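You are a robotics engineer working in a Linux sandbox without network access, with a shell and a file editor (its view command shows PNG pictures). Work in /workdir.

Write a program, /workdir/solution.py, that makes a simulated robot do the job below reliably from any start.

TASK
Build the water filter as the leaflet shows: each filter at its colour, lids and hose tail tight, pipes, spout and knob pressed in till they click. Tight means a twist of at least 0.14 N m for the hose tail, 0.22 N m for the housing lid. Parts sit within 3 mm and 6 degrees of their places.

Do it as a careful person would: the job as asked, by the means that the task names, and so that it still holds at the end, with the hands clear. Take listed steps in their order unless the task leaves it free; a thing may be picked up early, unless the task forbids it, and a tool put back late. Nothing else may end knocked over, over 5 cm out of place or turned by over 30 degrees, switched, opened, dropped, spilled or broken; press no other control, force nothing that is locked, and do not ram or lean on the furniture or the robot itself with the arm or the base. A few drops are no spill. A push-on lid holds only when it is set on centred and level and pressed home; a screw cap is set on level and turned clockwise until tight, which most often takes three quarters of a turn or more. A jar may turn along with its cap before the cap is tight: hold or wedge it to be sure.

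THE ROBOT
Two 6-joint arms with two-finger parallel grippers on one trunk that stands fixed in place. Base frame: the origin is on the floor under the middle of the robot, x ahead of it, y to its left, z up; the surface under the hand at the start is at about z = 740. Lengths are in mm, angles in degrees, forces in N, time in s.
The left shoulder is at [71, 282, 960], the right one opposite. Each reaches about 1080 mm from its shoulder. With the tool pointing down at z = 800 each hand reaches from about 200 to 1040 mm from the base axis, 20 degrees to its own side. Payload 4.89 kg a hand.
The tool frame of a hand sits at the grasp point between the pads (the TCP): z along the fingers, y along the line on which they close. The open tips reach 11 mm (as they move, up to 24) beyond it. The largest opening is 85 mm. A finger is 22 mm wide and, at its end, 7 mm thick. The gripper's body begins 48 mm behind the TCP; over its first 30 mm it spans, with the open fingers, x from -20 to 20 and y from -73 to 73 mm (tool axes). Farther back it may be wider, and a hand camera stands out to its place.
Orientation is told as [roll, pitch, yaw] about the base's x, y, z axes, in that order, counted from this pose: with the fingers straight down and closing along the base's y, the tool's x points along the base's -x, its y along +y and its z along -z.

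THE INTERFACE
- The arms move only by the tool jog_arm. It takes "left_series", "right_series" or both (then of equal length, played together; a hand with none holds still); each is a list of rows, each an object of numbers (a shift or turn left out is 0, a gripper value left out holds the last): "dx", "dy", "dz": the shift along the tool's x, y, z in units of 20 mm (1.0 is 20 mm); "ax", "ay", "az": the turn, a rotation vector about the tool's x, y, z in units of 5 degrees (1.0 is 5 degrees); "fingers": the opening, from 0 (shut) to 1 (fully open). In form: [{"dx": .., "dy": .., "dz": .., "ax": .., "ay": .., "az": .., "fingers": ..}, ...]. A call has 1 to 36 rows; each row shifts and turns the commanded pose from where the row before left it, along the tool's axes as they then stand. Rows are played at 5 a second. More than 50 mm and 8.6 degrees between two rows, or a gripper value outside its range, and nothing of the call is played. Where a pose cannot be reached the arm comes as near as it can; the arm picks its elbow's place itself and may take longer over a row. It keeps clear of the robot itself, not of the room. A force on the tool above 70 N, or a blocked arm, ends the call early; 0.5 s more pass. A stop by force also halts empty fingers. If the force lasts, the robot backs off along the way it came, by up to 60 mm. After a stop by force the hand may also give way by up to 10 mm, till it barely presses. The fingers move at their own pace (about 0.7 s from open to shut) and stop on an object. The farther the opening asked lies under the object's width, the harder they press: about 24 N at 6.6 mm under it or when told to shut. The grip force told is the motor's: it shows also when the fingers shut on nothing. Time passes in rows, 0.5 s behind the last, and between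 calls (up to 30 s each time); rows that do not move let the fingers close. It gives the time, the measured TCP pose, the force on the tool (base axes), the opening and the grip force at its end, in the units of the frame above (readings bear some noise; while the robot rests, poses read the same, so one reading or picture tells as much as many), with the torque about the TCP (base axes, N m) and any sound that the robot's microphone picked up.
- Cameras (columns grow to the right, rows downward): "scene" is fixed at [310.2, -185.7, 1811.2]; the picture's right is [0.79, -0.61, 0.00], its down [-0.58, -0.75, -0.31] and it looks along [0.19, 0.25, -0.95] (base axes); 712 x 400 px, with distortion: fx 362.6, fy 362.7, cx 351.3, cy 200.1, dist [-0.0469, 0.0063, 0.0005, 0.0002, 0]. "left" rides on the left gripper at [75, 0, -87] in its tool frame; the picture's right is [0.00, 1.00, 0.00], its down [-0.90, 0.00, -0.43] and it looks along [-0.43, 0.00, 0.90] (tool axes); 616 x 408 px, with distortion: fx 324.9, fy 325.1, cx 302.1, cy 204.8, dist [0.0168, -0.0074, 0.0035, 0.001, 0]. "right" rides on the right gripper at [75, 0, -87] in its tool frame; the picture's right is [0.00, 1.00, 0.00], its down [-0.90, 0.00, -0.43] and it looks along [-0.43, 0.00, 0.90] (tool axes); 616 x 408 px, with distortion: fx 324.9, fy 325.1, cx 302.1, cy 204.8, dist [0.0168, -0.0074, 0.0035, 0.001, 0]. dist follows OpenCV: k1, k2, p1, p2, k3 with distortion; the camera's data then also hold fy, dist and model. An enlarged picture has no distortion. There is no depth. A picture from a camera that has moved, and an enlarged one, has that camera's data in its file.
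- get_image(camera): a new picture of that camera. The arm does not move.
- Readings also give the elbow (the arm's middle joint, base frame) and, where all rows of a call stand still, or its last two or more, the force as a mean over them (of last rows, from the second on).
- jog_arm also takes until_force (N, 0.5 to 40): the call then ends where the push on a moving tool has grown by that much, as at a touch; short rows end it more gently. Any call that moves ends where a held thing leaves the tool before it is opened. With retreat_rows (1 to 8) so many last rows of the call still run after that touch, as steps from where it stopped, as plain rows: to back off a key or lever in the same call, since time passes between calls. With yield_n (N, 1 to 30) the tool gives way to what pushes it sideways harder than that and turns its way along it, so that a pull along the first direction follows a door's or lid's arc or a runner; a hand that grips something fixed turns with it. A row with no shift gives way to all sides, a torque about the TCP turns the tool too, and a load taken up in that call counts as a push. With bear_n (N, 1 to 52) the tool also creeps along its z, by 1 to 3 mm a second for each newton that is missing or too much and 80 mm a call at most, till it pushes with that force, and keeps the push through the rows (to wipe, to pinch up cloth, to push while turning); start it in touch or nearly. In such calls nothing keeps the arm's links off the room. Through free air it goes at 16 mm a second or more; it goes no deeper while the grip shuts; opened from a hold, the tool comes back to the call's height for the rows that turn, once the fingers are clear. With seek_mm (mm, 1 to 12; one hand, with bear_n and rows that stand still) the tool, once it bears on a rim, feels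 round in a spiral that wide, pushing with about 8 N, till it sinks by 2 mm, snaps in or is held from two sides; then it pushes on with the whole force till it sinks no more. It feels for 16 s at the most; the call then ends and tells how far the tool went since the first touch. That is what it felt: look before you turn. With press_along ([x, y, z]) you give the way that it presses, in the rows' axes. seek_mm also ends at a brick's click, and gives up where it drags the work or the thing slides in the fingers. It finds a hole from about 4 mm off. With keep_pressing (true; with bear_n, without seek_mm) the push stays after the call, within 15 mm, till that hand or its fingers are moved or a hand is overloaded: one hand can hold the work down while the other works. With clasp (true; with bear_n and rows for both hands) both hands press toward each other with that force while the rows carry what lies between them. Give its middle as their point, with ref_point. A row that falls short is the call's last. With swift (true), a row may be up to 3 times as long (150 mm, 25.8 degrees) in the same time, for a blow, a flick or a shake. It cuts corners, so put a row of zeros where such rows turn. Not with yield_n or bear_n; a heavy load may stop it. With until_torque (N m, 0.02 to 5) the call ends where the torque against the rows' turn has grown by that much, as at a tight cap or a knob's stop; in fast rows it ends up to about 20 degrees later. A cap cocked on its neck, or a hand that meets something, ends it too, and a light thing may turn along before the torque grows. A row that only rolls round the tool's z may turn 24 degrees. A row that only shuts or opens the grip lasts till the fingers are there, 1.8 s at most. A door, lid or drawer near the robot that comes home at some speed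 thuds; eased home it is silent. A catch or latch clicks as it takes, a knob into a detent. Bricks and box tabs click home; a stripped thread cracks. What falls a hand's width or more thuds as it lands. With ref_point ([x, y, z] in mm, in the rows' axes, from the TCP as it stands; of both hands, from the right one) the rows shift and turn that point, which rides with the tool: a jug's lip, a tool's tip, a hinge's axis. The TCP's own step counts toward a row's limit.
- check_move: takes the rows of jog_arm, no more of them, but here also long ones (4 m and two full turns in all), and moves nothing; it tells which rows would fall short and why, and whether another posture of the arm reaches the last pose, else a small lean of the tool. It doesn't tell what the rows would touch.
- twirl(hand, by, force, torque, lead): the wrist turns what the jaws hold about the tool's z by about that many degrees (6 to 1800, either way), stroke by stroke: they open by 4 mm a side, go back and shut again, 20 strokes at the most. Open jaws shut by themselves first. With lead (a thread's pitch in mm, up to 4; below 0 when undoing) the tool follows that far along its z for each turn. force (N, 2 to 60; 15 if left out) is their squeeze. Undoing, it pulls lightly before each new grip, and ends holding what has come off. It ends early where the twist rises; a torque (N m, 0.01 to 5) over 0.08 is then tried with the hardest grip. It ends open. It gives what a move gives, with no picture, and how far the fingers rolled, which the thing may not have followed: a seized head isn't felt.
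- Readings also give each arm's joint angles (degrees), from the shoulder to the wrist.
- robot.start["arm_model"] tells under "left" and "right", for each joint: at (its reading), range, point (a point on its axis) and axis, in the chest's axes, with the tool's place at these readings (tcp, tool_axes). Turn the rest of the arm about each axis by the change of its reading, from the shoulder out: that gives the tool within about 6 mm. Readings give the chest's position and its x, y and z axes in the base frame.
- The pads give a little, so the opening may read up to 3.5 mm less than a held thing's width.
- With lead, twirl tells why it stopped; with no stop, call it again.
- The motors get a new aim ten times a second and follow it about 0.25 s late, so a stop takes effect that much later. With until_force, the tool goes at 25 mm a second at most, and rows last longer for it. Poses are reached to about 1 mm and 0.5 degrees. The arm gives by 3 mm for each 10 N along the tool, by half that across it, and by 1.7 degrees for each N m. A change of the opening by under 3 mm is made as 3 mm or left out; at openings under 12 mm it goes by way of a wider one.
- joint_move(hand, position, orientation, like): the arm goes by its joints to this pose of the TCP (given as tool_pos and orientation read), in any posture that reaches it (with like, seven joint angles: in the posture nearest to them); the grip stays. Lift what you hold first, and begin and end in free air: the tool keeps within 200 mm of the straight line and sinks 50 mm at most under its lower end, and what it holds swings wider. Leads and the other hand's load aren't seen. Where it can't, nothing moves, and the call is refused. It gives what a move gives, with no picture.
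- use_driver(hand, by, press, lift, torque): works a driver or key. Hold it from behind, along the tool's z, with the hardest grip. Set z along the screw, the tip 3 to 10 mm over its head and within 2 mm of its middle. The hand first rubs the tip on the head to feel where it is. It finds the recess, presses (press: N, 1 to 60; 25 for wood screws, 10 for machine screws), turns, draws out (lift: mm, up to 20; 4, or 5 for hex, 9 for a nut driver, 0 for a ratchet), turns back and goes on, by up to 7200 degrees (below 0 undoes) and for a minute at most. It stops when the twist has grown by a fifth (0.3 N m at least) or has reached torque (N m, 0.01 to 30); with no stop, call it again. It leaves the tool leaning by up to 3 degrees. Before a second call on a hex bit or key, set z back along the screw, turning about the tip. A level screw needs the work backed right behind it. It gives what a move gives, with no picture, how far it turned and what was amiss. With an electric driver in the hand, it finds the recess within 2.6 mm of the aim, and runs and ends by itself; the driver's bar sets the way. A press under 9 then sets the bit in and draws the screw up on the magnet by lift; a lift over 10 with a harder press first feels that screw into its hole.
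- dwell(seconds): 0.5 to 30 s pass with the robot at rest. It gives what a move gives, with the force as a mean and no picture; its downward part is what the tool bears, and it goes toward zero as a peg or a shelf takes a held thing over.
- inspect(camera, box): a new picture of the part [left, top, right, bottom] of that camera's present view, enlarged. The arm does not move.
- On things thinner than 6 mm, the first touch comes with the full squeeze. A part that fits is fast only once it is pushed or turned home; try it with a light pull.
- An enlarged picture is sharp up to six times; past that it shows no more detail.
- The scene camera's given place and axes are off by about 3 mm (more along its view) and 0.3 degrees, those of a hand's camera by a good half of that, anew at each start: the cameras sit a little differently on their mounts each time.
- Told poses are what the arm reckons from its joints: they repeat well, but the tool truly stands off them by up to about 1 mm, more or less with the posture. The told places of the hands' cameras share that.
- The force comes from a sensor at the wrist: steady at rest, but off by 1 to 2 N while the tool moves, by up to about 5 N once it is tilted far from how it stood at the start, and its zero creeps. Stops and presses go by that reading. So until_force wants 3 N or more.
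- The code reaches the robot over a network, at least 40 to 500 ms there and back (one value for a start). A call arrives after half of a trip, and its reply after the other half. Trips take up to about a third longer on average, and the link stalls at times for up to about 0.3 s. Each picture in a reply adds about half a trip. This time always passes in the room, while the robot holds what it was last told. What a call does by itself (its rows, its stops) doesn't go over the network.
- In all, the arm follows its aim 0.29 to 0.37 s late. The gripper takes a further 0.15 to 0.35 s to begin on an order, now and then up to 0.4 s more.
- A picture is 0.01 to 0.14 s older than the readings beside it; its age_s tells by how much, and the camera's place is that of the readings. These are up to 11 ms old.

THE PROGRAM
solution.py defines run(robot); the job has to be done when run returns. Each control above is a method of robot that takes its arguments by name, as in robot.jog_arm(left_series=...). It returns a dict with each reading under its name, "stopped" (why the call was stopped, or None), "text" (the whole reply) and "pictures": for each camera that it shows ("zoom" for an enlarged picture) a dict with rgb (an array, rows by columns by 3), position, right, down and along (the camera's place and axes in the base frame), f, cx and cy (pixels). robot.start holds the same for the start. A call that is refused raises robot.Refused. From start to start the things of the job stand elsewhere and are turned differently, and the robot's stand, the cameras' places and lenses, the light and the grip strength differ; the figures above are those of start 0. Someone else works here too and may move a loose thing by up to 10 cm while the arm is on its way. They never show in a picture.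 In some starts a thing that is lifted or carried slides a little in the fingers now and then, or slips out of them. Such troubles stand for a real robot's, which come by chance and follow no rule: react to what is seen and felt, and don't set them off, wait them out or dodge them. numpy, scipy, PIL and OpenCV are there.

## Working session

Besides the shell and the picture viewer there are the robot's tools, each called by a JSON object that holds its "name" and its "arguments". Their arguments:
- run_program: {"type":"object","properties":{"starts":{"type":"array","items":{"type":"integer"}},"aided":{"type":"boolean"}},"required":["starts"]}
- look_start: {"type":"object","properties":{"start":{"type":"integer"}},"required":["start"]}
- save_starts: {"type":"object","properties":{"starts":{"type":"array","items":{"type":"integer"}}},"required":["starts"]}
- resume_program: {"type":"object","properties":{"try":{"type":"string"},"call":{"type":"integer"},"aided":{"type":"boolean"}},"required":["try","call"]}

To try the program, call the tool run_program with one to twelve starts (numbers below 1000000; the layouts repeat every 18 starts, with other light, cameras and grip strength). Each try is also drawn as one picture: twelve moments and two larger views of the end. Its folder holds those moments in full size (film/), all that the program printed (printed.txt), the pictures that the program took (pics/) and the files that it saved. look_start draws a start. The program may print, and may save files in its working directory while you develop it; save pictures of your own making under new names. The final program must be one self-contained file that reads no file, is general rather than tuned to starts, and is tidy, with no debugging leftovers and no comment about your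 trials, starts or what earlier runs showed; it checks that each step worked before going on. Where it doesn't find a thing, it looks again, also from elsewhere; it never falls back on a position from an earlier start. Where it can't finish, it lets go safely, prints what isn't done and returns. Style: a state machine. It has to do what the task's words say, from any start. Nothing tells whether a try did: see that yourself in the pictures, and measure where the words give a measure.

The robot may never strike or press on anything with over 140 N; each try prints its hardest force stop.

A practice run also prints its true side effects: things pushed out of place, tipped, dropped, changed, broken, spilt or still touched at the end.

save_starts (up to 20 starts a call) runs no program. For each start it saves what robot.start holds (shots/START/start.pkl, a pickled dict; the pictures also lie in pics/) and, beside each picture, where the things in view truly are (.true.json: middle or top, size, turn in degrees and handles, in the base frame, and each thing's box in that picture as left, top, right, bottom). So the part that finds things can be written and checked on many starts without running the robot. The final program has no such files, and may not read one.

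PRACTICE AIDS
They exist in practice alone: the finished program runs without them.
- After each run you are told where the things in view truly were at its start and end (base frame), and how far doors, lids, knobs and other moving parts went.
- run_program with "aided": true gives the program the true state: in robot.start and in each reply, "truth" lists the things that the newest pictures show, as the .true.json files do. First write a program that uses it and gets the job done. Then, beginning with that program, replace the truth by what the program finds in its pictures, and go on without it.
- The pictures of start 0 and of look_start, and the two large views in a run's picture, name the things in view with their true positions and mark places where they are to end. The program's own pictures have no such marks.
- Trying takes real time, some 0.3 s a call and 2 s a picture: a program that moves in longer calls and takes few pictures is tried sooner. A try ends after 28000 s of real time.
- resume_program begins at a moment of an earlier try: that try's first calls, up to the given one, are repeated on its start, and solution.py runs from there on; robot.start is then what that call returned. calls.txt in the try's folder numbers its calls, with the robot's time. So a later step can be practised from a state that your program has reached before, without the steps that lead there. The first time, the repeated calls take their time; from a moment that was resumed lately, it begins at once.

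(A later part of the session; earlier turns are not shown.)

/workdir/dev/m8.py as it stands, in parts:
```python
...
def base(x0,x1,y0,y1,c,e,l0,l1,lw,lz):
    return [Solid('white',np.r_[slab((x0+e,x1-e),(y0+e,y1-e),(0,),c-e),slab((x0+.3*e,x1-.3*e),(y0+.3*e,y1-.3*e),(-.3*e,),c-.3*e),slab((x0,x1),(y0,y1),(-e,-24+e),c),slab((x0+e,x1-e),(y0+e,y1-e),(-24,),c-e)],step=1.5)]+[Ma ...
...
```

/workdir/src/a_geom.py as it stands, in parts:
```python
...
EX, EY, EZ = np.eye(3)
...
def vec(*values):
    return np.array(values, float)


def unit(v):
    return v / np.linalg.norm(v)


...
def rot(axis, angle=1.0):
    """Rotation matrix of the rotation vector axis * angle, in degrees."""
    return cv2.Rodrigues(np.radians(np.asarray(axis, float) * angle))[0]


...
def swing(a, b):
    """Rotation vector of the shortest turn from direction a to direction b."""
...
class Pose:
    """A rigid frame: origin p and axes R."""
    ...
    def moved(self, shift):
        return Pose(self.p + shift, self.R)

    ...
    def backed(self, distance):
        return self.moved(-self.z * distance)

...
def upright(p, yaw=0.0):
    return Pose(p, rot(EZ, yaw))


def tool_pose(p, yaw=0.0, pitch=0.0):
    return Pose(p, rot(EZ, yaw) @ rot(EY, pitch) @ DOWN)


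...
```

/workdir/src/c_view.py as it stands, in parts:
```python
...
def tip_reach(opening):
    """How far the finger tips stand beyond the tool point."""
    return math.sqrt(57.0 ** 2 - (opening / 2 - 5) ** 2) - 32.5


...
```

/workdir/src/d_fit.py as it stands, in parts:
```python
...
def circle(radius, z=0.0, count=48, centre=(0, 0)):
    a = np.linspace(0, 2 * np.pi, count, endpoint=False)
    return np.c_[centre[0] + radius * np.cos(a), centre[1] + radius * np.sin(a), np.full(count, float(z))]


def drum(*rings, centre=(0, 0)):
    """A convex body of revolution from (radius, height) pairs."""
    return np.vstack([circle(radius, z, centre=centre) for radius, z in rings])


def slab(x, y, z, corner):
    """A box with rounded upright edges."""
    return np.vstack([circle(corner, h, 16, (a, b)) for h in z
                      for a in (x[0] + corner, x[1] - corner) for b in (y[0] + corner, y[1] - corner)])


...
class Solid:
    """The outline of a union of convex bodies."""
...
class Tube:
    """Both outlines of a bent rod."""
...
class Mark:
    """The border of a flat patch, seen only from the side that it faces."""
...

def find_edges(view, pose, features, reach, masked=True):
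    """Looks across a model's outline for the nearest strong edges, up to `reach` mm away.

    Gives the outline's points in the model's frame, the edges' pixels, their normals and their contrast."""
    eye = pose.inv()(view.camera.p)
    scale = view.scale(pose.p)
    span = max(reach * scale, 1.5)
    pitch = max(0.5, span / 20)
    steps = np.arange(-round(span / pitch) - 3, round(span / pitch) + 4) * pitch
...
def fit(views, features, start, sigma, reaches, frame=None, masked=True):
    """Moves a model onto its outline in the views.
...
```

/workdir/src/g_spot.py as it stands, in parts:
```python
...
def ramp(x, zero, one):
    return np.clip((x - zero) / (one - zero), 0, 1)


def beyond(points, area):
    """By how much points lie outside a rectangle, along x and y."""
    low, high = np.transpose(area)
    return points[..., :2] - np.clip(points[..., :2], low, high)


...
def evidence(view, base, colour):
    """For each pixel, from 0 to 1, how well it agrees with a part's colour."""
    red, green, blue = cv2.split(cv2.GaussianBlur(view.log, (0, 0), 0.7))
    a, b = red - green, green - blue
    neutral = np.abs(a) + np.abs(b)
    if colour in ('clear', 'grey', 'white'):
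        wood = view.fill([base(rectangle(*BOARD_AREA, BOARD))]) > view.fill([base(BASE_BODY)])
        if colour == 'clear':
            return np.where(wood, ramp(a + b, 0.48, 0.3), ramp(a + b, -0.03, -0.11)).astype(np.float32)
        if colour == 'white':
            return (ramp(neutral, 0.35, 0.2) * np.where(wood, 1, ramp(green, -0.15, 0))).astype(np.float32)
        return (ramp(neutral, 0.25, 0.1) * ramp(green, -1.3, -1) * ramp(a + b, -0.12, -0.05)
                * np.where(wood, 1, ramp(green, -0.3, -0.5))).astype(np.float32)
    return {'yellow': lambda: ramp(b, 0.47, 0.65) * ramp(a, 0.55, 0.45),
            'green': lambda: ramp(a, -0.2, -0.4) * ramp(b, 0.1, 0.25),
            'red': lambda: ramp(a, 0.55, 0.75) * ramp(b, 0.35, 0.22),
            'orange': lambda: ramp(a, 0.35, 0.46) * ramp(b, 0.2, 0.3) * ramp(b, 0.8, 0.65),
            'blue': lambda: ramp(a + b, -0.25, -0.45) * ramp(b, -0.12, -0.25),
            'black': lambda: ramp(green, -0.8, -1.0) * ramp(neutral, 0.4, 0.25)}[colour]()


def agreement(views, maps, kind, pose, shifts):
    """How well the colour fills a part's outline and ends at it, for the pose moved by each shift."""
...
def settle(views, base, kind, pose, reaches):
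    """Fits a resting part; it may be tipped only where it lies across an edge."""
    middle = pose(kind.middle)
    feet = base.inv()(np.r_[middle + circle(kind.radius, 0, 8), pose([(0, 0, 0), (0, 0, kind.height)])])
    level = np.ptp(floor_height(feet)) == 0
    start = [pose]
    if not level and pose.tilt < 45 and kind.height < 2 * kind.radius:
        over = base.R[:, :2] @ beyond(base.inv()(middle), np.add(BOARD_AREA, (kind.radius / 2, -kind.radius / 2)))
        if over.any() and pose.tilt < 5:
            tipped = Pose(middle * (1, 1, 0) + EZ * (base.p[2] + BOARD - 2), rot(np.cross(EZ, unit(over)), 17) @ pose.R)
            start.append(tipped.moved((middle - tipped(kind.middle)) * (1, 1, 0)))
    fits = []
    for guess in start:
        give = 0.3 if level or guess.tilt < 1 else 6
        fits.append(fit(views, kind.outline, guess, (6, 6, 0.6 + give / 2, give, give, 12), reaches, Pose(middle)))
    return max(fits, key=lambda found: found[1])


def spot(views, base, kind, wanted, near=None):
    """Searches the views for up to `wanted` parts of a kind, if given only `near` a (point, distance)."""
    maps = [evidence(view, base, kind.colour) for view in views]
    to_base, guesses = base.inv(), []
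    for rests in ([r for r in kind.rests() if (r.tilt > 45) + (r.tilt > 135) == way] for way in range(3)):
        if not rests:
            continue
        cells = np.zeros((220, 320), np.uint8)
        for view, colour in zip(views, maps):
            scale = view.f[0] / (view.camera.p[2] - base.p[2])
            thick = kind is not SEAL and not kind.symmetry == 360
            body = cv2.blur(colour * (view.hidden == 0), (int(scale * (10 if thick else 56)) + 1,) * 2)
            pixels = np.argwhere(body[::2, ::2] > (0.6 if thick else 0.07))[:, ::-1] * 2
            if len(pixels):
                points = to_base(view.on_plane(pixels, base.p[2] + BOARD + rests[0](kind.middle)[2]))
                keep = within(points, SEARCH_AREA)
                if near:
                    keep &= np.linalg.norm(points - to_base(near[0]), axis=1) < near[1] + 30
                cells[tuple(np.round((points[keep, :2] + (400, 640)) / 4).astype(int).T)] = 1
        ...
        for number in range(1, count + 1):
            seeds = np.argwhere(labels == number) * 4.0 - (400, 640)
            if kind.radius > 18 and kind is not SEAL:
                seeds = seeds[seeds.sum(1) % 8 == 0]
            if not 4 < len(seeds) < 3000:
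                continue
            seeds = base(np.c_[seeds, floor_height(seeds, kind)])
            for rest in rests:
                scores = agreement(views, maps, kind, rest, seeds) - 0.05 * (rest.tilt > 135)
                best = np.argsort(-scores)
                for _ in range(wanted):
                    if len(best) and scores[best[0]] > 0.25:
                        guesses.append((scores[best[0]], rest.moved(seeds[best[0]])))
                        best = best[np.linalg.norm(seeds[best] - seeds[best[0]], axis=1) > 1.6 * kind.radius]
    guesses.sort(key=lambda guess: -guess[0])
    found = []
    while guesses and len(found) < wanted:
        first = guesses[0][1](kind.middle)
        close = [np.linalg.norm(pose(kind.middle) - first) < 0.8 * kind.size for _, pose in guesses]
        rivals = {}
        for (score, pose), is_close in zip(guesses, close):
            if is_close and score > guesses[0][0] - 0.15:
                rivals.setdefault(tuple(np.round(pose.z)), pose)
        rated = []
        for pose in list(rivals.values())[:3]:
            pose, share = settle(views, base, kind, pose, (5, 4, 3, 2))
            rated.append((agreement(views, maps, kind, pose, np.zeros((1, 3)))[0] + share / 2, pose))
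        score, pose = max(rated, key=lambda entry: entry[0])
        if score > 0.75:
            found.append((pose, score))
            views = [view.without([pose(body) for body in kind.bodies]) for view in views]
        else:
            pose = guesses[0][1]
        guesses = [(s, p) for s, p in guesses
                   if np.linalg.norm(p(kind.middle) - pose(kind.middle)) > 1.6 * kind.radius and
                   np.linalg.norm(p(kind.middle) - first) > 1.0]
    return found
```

View /workdir/dev/v.png

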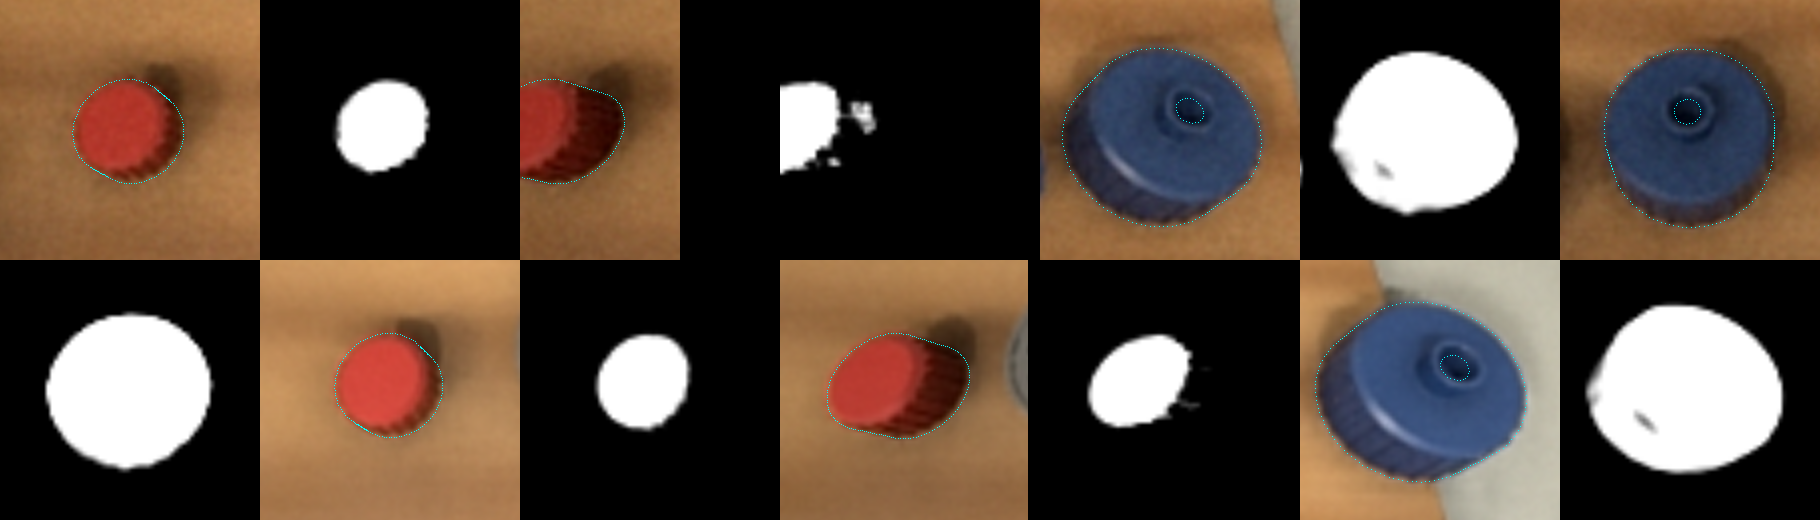

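```bash
cd /workdir; python3 - <<'E'
s=open('src/g_spot.py').read()
s=s.replace("ramp(a, 0.55, 0.75) * ramp(b, 0.35, 0.22)","ramp(a, 0.5, 0.68) * ramp(b - a / 2, 0.15, 0.05)")
s=s.replace('''        rivals = {}
        for (score, pose), is_close in zip(guesses, close):
            if is_close and score > guesses[0][0] - 0.15:
                rivals.setdefault(tuple(np.round(pose.z)), pose)
        rated = []
        for pose in list(rivals.values())[:3]:
            pose, share = settle(views, base, kind, pose, (5, 4, 3, 2))
            rated.append((agreement(views, maps, kind, pose, np.zeros((1, 3)))[0] + share / 2, pose))
''','''        rivals = {}
        for (score, pose), is_close in zip(guesses, close):
            if is_close and score > guesses[0][0] - 0.25:
                side = 45 < pose.tilt < 135 and pose.z @ guesses[0][1].z > 0
                rivals.setdefault((round(pose.tilt / 90), side), pose)
        rated = []
        for (way, _), pose in rivals.items():
            pose, share = settle(views, base, kind, pose, (5, 4, 3, 2, 1.5))
            fill = agreement(views, maps, kind, pose, np.zeros((1, 3)))[0]
            rated.append((fill + share / 2 - (0, 0.02, 0.1)[way], pose))
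''')
s=s.replace("kind, rest, seeds) - 0.05 * (rest.tilt > 135)","kind, rest, seeds)")
s=s.replace("for rests in ([r for r in kind.rests() if (r.tilt > 45) + (r.tilt > 135) == way] for way in range(3)):",
 "for way in range(3):\n        rests = [Pose(R=base.R) * rest for rest in kind.rests() if round(rest.tilt / 90) == way]")
s=s.replace("        give = 0.3 if level or guess.tilt < 1 else 6\n        fits.append(fit(views, kind.outline, guess, (6, 6, 0.6 + give / 2, give, give, 12), reaches, Pose(middle)))",
"        give = 0.1 if level or guess.tilt < 1 else 4\n        sigma = 6, 6, 0.6 + give / 2, give, give, 12 * (guess.tilt > 45 or kind.symmetry > 15)\n        fits.append(fit(views, kind.outline, guess, sigma, reaches, Pose(middle)))")
s=s.replace("thick = kind is not SEAL and not kind.symmetry == 360","thick = not isinstance(kind.silhouette, Tube)")
open('src/g_spot.py','w').write(s)

s=open('src/d_fit.py').read()
s=s.replace('''def find_edges(''','''class End(Mark):
    """The lower rim of an upright rod, as far as it is turned to the eye."""

    def edges(self, eye):
        return self.data[:, ((eye - self.data[0]) * self.data[2]).sum(1) > 0]


def find_edges(''')
open('src/d_fit.py','w').write(s)
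E
cat > src/f_kinds.py <<'E'


# ---------------------------------------------------------------- the parts
# A part's frame lies at the bottom of its axis as it is to stand in the filter, with z up.

class Kind:
    """What is known beforehand about a sort of part."""

    symmetry = 15                               # it looks the same after a turn by this angle
    entry = 14.0                                # how far above its seat it first meets the rest
    slack = 2.5                                 # how far above its seat it may be let go
    spins = range(0, 360, 15)                   # turns of the tool about it
    leans = (0, 10, -10, 20, -20, 30, -30)      # leans of the tool with which it can be seated
    lying = None                                # height and tilt of its frame when it lies on its side
    waist = None                                # height and width of a better hold from the side
    flips = False                               # it can rest upside down
    torque = None                               # twist with which it is screwed on
    clicks = False                              # it is pressed in

    def __init__(self, name, colour, outline, rods, hold, width, bite, **traits):
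        """rods: the cylinders (end, end, radius) that bound it. The jaws take it at the point `hold`,
        where it is `width` wide, and their tips reach `bite` beyond."""
        self.name, self.colour, self.outline, self.silhouette = name, colour, outline, outline[0]
        self.rods, self.hold, self.width, self.bite = rods, vec(*hold), width, bite
        self.__dict__.update(traits)
        self.bodies = [body for feature in outline for body in feature.bodies]
        self.skin = np.vstack([Pose(point, rot(swing(EZ, unit(b - a))))(circle(radius, 0, 8 if radius > 6 else 3))
                               for a, b, radius in rods
                               for point in np.linspace(a, b, int(np.linalg.norm(b - a) / 20) + 2)])
        corners = np.vstack(self.bodies)
        self.middle = (corners.min(0) + corners.max(0)) / 2
        self.height, self.radius = corners[:, 2].max(), np.ptp(corners[:, 0]) / 2
        self.size = math.hypot(self.height, 2 * self.radius)

    def grasp(self, spin, lean):
        """The tool's pose in the part's frame, and the part's width between the jaws."""
        hold, width, bite = self.hold, self.width, self.bite
        if self.waist and abs(lean) > 50:
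            hold, width, bite = EZ * self.waist[0], self.waist[1], 9
        elif abs(lean) > 40:
            bite = min(bite, hold[2] / 3.5, 12)
        return Pose(R=rot(EZ, spin)) * tool_pose(hold, 0, lean).backed(tip_reach(width) - bite), width

    def rests(self):
        """The ways in which it can lie on a level face, with its middle over the origin."""
        poses = [upright((0, 0, 0), yaw) for yaw in range(0, 90 if self.symmetry == 90 else 1, 15)]
        if self.lying:
            poses += [upright(EZ * self.lying[0], yaw) * Pose(R=rot(EY, self.lying[1])) for yaw in range(0, 360, 15)]
        if self.flips:
            poses.append(Pose(EZ * self.height, rot(EY, 180)))
        return [pose.moved(pose(self.middle) * (-1, -1, 0)) for pose in poses]


def stack(*cylinders):
    return [(EZ * bottom, EZ * top, radius) for radius, bottom, top in cylinders]


def bent_tube(name, colour, cue, span, top, drop, bend, radius, leans):
    a = np.linspace(0, np.pi / 2, 7)
    line = np.vstack([[(0, 0, 0)], np.c_[bend * (np.cos(a) - 1), 0 * a, top + bend * (np.sin(a) - 1)],
                      np.c_[bend * (1 - np.sin(a)) - span, 0 * a, top + bend * (np.cos(a) - 1)],
                      [(-span, 0, top - drop)]])
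    outline = [Tube(cue, line, radius)] + [End(cue, circle(radius, z, centre=(x, 0)), step=0.4) for x, _, z in line[[0, -1]]]
    knots = line[[0, 1, 4, 7, 8, 11, 14, 15]]
    return Kind(name, colour, outline, [(a, b, radius) for a, b in zip(knots, knots[1:])],
                (-0.5 * bend, 0, top - 0.4 * bend), 2 * radius, 9, spins=(0,), symmetry=360, leans=leans,
                clicks=True, entry=16.0)


def cartridge(name, colour, cue):
    outline = [Solid(cue, drum((20, 0), (20, 82), (20.3, 82), (20.3, 94.5), (19, 96))), Mark('dark', circle(5, 96))]
    return Kind(name, colour, outline, stack((20.3, 0, 96)), (0, 0, 88), 40.5, 8,
                lying=(20.3, 90), waist=(55, 40), entry=86.0, slack=14.0)


FOOT = slab((-19.7, 19.7), (-19.7, 19.7), (0, 14), 4)
HOUSING = Kind('housing', 'clear',
               [Solid('blue', FOOT, drum((24.2, 14), (24.2, 85.5)), drum((28, 85.5), (28, 89)),
                      drum((23.7, 89), (23.7, 104)), step=2.5), Solid('blue', FOOT, step=0.8)],
               stack((26.3, 0, 14), (24.2, 14, 104), (28, 85.5, 89)), (0, 0, 87), 55.6, 16,
               lying=(23.5, 87), waist=(55, 48.2), symmetry=90)
FILTERS = [cartridge('sediment filter', 'yellow', 'yellow'), cartridge('carbon filter', 'black', 'dark'),
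           cartridge('mineral filter', 'green', 'green')]
LID = Kind('lid', 'blue',
           [Solid('blue', drum((28.8, 0), (28.8, 22), (26.3, 24.5)), drum((8.2, 24), (8.2, 35.5))),
            Mark(None, circle(8.2, 35.5), step=0.7), Mark('dark', circle(24.5), faces=-1)],
           stack((28.8, 0, 24.5), (8.2, 24, 36)), (0, 0, 14), 57.4, 7,
           lying=(28.8, 90), flips=True, leans=(0,), entry=21.0, torque=0.3)
KNOB = Kind('knob', 'red',
            [Solid('red', drum((14.9, 0), (14.9, 16.5), (11.8, 19.5)), step=0.8), Mark('dark', circle(4.5), faces=-1)],
            stack((14.9, 0, 19.5)), (0, 0, 10), 29.5, 6,
            lying=(14.9, 90), flips=True, leans=(0, 10, -10), entry=12.0, clicks=True)
TAIL = Kind('hose tail', 'yellow',
            [Solid('yellow', drum((12.8, 0), (12.8, 13.3)), drum((4.85, 13), (4.85, 30), (3.8, 35)), step=0.8)],
            stack((12.8, 0, 13.3), (4.85, 13, 35)), (0, 0, 9), 25.6, 6,
            lying=(12.8, 90), leans=(0,), entry=10.0, torque=0.2)
CUP = Kind('drip cup', 'grey', [Mark('blue', circle(26, 25.5)), Solid(None, drum((26, 0), (26, 25.5)), step=4)],
           stack((26, 0, 26)), (0, 0, 21), 51.7, 5, lying=(26, 90), leans=(0, 10, -10), slack=4.0)
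SEAL = Kind('seal', 'orange', [Tube('red', circle(26.5, 1.75, 32), 1.75, True)], stack((28.3, 0, 3.5)),
            (0, -25.3, 1.75), 5.2, 1.75, spins=(0, 180), leans=(0,), entry=26.0)
PIPE = bent_tube('link pipe', 'white', 'white', 47, 159, 39, 16, 4, (-20, -30))
SPOUT = bent_tube('spout', 'white', None, 71, 186, 45, 22, 5.3, (-35,))
E
python3 dev/t1.py | sed 's/lid [0-9.]* \[\[ *-[0-9][0-9][0-9]*\.[^]]*\] t\([0-9]*\)[^]]*\]/lid3 t\1/'
```

```text
_start19 9.8 sed 1.28 car 1.24 min 1.31 lid3 t0 lid 1.01 lid 1.07 kno 1.30 hos 1.12 sea 1.24 sea 1.23 sea 1.25 dri 1.35 hou 1.13 hou 1.04 hou 0.98
start116 9.6 sed 1.32 car 1.19 min 1.32 lid3 t1 lid 1.15 lid 0.98 kno 1.34 hos 1.22 sea 1.26 sea 1.24 sea 1.21 dri 1.42 hou 1.00 hou 1.01 hou 0.89
start135 11.0 sed 1.34 car 1.28 min 1.38 lid 1.20 lid3 t0 lid 1.06 kno 1.38 hos 1.18 sea 1.24 sea 1.23 sea 1.23 dri 1.37 hou 1.10 hou 1.11 hou 0.95
start155 12.1 sed 1.33 car 1.24 min 1.34 lid 1.06 lid3 t2 lid 1.07 kno 1.37 hos 1.09 sea 1.27 sea 1.26 sea 1.11 dri 1.39 hou 1.21 hou 0.97 hou 0.89
start175 9.9 sed 1.27 car 1.21 min 1.30 lid3 t0 lid 1.18 lid 0.97 kno 1.35 hos 1.23 sea 1.24 sea 1.23 sea 1.15 dri 1.41 hou 1.05 hou 1.09 hou 0.86
start196 11.2 sed 1.25 car 1.24 min 1.34 lid 1.25 lid 1.04 lid3 t15 kno 1.40 hos 1.23 sea 1.28 sea 1.28 sea 1.29 dri 1.39 hou 1.22 hou 1.10 hou 0.95
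_start20 10.6 sed 1.31 car 1.20 min 1.26 lid3 t16 lid 1.02 lid 1.03 kno 1.31 hos 0.99 sea 1.21 sea 1.14 sea 1.04 dri 1.24 hou 1.21 hou 1.11 hou 1.17
_start39 10.7 sed 1.28 car 1.26 min 1.28 lid3 t0 lid 0.98 lid 0.95 kno 1.24 hos 1.13 sea 1.10 sea 1.05 sea 1.03 dri 1.24 hou 1.05 hou 1.06 [[-1. -1.  0.] t0/0 y5] hou 0.83
_start58 10.5 sed 1.29 car 1.27 min 1.35 lid3 t0 lid 1.10 lid 1.01 kno 1.35 hos 1.15 sea 1.27 sea 1.25 sea 1.19 dri 1.36 hou 1.13 hou 1.17 hou 1.08
_start77 12.7 sed 1.37 car 1.25 min 1.31 lid3 t0 lid 1.01 lid 0.98 kno 1.37 hos 1.21 sea 1.25 sea 1.28 sea 1.25 dri 1.36 hou 1.19 hou 1.17 hou 0.93
_start96 11.1 sed 1.33 car 1.24 min 1.35 lid3 t0 lid 1.03 lid 1.06 kno 1.28 hos 1.27 sea 1.25 sea 1.23 sea 1.22 dri 1.33 hou 1.15 hou 1.14 hou 1.08
```

```bash
cd /workdir; ls; wc -l src/*.py dev/*.py; cat src/a_geom.py src/b_arm.py src/c_view.py
```

```text
dev
pics
runs
shots
solution.py
src
start0
  110 src/a_geom.py
   47 src/b_arm.py
   92 src/c_view.py
  204 src/d_fit.py
   55 src/e_base.py
  102 src/f_kinds.py
  158 src/g_spot.py
   64 dev/base.py
   28 dev/c1.py
   31 dev/ds.py
   53 dev/e1.py
   34 dev/e2.py
   16 dev/e3.py
    8 dev/k.py
   26 dev/lib.py
   14 dev/m1.py
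   67 dev/m2.py
   36 dev/m3.py
    7 dev/m4.py
   16 dev/m5.py
   43 dev/m6.py
   52 dev/m7.py
   10 dev/m8.py
    9 dev/mont.py
   13 dev/s1.py
   29 dev/s2.py
   23 dev/s3.py
    7 dev/s4.py
   18 dev/s5.py
   17 dev/s6.py
   25 dev/t1.py
   17 dev/t2.py
   62 dev/x_hand.py
    0 dev/x_ops.py
 1493 total
import copy
import itertools
import math

import cv2
import numpy as np
from scipy import ndimage
from scipy.spatial.transform import Rotation

# ---------------------------------------------------------------- frames

EX, EY, EZ = np.eye(3)
DOWN = np.diag([-1.0, 1.0, -1.0])


def vec(*values):
    return np.array(values, float)


def unit(v):
    return v / np.linalg.norm(v)


def wrap(angle, period=360.0):
    return (angle + period / 2) % period - period / 2


def heading(v):
    return math.degrees(math.atan2(v[1], v[0]))


def bearing(angle):
    return vec(math.cos(math.radians(angle)), math.sin(math.radians(angle)), 0)


def rot(axis, angle=1.0):
    """Rotation matrix of the rotation vector axis * angle, in degrees."""
    return cv2.Rodrigues(np.radians(np.asarray(axis, float) * angle))[0]


def rotvec(R):
    return Rotation.from_matrix(R).as_rotvec(degrees=True)


def swing(a, b):
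    """Rotation vector of the shortest turn from direction a to direction b."""
    normal = np.cross(a, b)
    size = np.linalg.norm(normal)
    if size < 1e-9:
        return np.zeros(3) if a @ b > 0 else 180 * unit(np.cross(a, vec(0.6, 0.7, 0.3)))
    return normal / size * math.degrees(math.atan2(size, a @ b))


class Pose:
    """A rigid frame: origin p and axes R."""

    def __init__(self, p=(0, 0, 0), R=np.eye(3)):
        self.p, self.R = np.array(p, float), np.array(R, float)

    def __call__(self, points):
        return np.asarray(points, float) @ self.R.T + self.p

    def __mul__(self, other):
        return Pose(self(other.p), self.R @ other.R)

    def inv(self):
        return Pose(-self.R.T @ self.p, self.R.T)

    def moved(self, shift):
        return Pose(self.p + shift, self.R)

    def raised(self, dz):
        return self.moved(EZ * dz)

    def at_height(self, z):
        return self.raised(z - self.p[2])

    def backed(self, distance):
        return self.moved(-self.z * distance)

    def turned(self, angle):
        """Turned about the vertical through its origin."""
        return Pose(self.p, rot(EZ, angle) @ self.R)

    @property
    def z(self):
        return self.R[:, 2]

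    @property
    def yaw(self):
        return heading(self.R[:, 0])

    @property
    def tilt(self):
        return math.degrees(math.acos(np.clip(self.R[2, 2], -1, 1)))


def upright(p, yaw=0.0):
    return Pose(p, rot(EZ, yaw))


def tool_pose(p, yaw=0.0, pitch=0.0):
    return Pose(p, rot(EZ, yaw) @ rot(EY, pitch) @ DOWN)


def lean_and_yaw(R):
    """Splits a tool orientation into its lean from straight down and its yaw."""
    lean = swing(-EZ, R[:, 2])
    return lean, heading((rot(lean).T @ R @ DOWN)[:, 0])


# ---------------------------------------------------------------- arms

class Trouble(Exception):
    """A step did not work out."""


class Kinematics:
    """Closed-form model of one arm in its elbow-up posture."""

    def __init__(self, model, chest):
        point, axis = np.array(model['point']) + chest, np.array(model['axis'])
        across = axis[1]
        flat = lambda v: np.linalg.norm(v - across * (v @ across))
        self.origin = point[0]
        self.upper = flat(point[3] - point[1])
        self.fore = flat(point[4] - point[3])
        self.link = (point[6] - point[5]) @ unit(np.cross(across, EZ))
        self.offset = (point[5] - point[0]) @ across
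        tcp = np.array(model['tcp']) + chest
        self.length = abs((tcp - point[5]) @ axis[6])

    def solve(self, pose):
        """Wrist turn and joint centres for a tool pose; None where it is out of reach."""
        wrist = pose.p - self.length * pose.z
        d = wrist - self.origin
        radius = math.hypot(d[0], d[1])
        if radius < abs(self.offset) + 60:
            return None
        out = bearing(heading(d) - math.degrees(math.asin(self.offset / radius)))
        side = np.cross(EZ, out)
        link = np.cross(pose.z, side)
        if np.linalg.norm(link) < 0.35:
            return None
        link = unit(link)
        knee = wrist - self.link * link
        r, h = (knee - self.origin) @ out, knee[2] - self.origin[2]
        span = math.hypot(r, h)
        bend = (span ** 2 - self.upper ** 2 - self.fore ** 2) / (2 * self.upper * self.fore)
        if not math.cos(math.radians(155)) < bend < math.cos(math.radians(14)):
            return None
        rise = math.atan2(h, r) + math.acos((span ** 2 + self.upper ** 2 - self.fore ** 2) / (2 * span * self.upper))
        elbow = self.origin + self.upper * (math.cos(rise) * out + math.sin(rise) * EZ)
        ahead = -pose.R[:, 0]
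        turn = math.degrees(math.atan2(np.cross(ahead, link) @ pose.z, ahead @ link))
        return turn, np.array([elbow, knee - side * self.offset, knee, wrist])


# ---------------------------------------------------------------- pictures

MOUNT = Pose((75, 0, -86.6), rot(EY, -25.5) @ rot(EZ, 90))

# A cue is a mix of the logarithms of red, green and blue that is higher on a thing than around it.
CUES = {'blue': (-1, 0, 1), 'red': (1, -1, 0), 'yellow': (0, 1, -1), 'green': (-1, 1, 0),
        'dark': (-0.4, -0.4, -0.2), 'shade': (0, -0.2, -0.8), 'white': (-0.2, 0.2, 1)}


def sample(image, pixels):
    flat = np.asarray(pixels, np.float32).reshape(-1, 2)
    count = len(flat)
    grid = np.resize(flat, (count // 512 + 1, 512, 2))
    values = cv2.remap(image, grid, None, cv2.INTER_LINEAR, borderMode=cv2.BORDER_REPLICATE)
    return values.reshape((-1,) + image.shape[2:])[:count].reshape(np.shape(pixels)[:-1] + image.shape[2:])


def box_points(x, y, z):
    return np.array(list(itertools.product(x, y, z)), float)


def tip_reach(opening):
    """How far the finger tips stand beyond the tool point."""
    return math.sqrt(57.0 ** 2 - (opening / 2 - 5) ** 2) - 32.5


def finger_blocks(opening):
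    half, tip = opening / 2, tip_reach(opening)
    for side in (-1, 1):
        yield box_points((-11, 11), side * vec(half, half + 8), (tip, tip - 40))
        yield np.r_[box_points((-8, 8), side * vec(half, half + 14), (tip - 5,)),
                    box_points((-14, 14), side * vec(half - 3, half + 30), (tip - 42,))]
        yield np.r_[box_points((-20, 20), side * vec(half - 2, half + 30), (tip - 38,)),
                    box_points((-20, 20), side * vec(10, half + 36), (-55,))]


class View:
    """A picture of a hand's camera, with the place that it was taken from."""

    def __init__(self, picture, tool, mount=MOUNT, opening=85.0, white=np.zeros(3)):
        self.rgb = picture['rgb'].astype(np.float32)
        self.log = (np.log(self.rgb + 8) - white).astype(np.float32)
        self.size = self.rgb.shape[1::-1]
        self.tool, self.camera = tool, tool * mount
        self.f = vec(picture['f'], picture.get('fy', picture['f']))
        self.c = vec(picture['cx'], picture['cy'])
        self.dist = np.array(picture.get('dist', np.zeros(5)), float)
        self.hidden = self.fill([tool(block) for block in finger_blocks(opening)])

    def project(self, points):
        q = (np.asarray(points, float) - self.camera.p) @ self.camera.R
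        depth = np.maximum(q[..., 2], 1.0)
        x, y = np.clip(q[..., 0] / depth, -2, 2), np.clip(q[..., 1] / depth, -2, 2)
        k1, k2, p1, p2, k3 = self.dist
        r2 = x * x + y * y
        gain = 1 + r2 * (k1 + r2 * (k2 + r2 * k3))
        return np.stack([x * gain + 2 * p1 * x * y + p2 * (r2 + 2 * x * x),
                         y * gain + 2 * p2 * x * y + p1 * (r2 + 2 * y * y)], -1) * self.f + self.c

    def on_plane(self, pixels, z):
        matrix = np.array([[self.f[0], 0, self.c[0]], [0, self.f[1], self.c[1]], [0, 0, 1]])
        q = cv2.undistortPoints(np.array(pixels, float).reshape(-1, 1, 2), matrix, self.dist)[:, 0]
        rays = np.c_[q, np.ones(len(q))] @ self.camera.R.T
        return self.camera.p + rays * ((z - self.camera.p[2]) / np.minimum(rays[:, 2:], -1e-3))

    def scale(self, point):
        """Pixels to the millimetre at a point."""
        return self.f[0] / max((point - self.camera.p) @ self.camera.z, 1.0)

    def inside(self, pixels, margin=2):
        return np.all((pixels >= margin) & (pixels < np.array(self.size) - 1 - margin), -1)

    def shows(self, pixels):
        return self.inside(pixels) & (sample(self.hidden, pixels) == 0)

    def without(self, bodies):
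        """The same view with these convex bodies blanked out."""
        view = copy.copy(self)
        view.hidden = self.hidden | self.fill(bodies)
        return view

    def fill(self, bodies):
        """Mask of the pixels that these convex bodies cover."""
        mask = np.zeros(self.size[::-1], np.uint8)
        for body in bodies:
            if ((body - self.camera.p) @ self.camera.z).max() < 10:
                continue
            corners = np.round(np.clip(self.project(body), -4000, 4000) * 4).astype(np.int32)
            cv2.fillConvexPoly(mask, cv2.convexHull(corners), 1, shift=2)
        return mask
```

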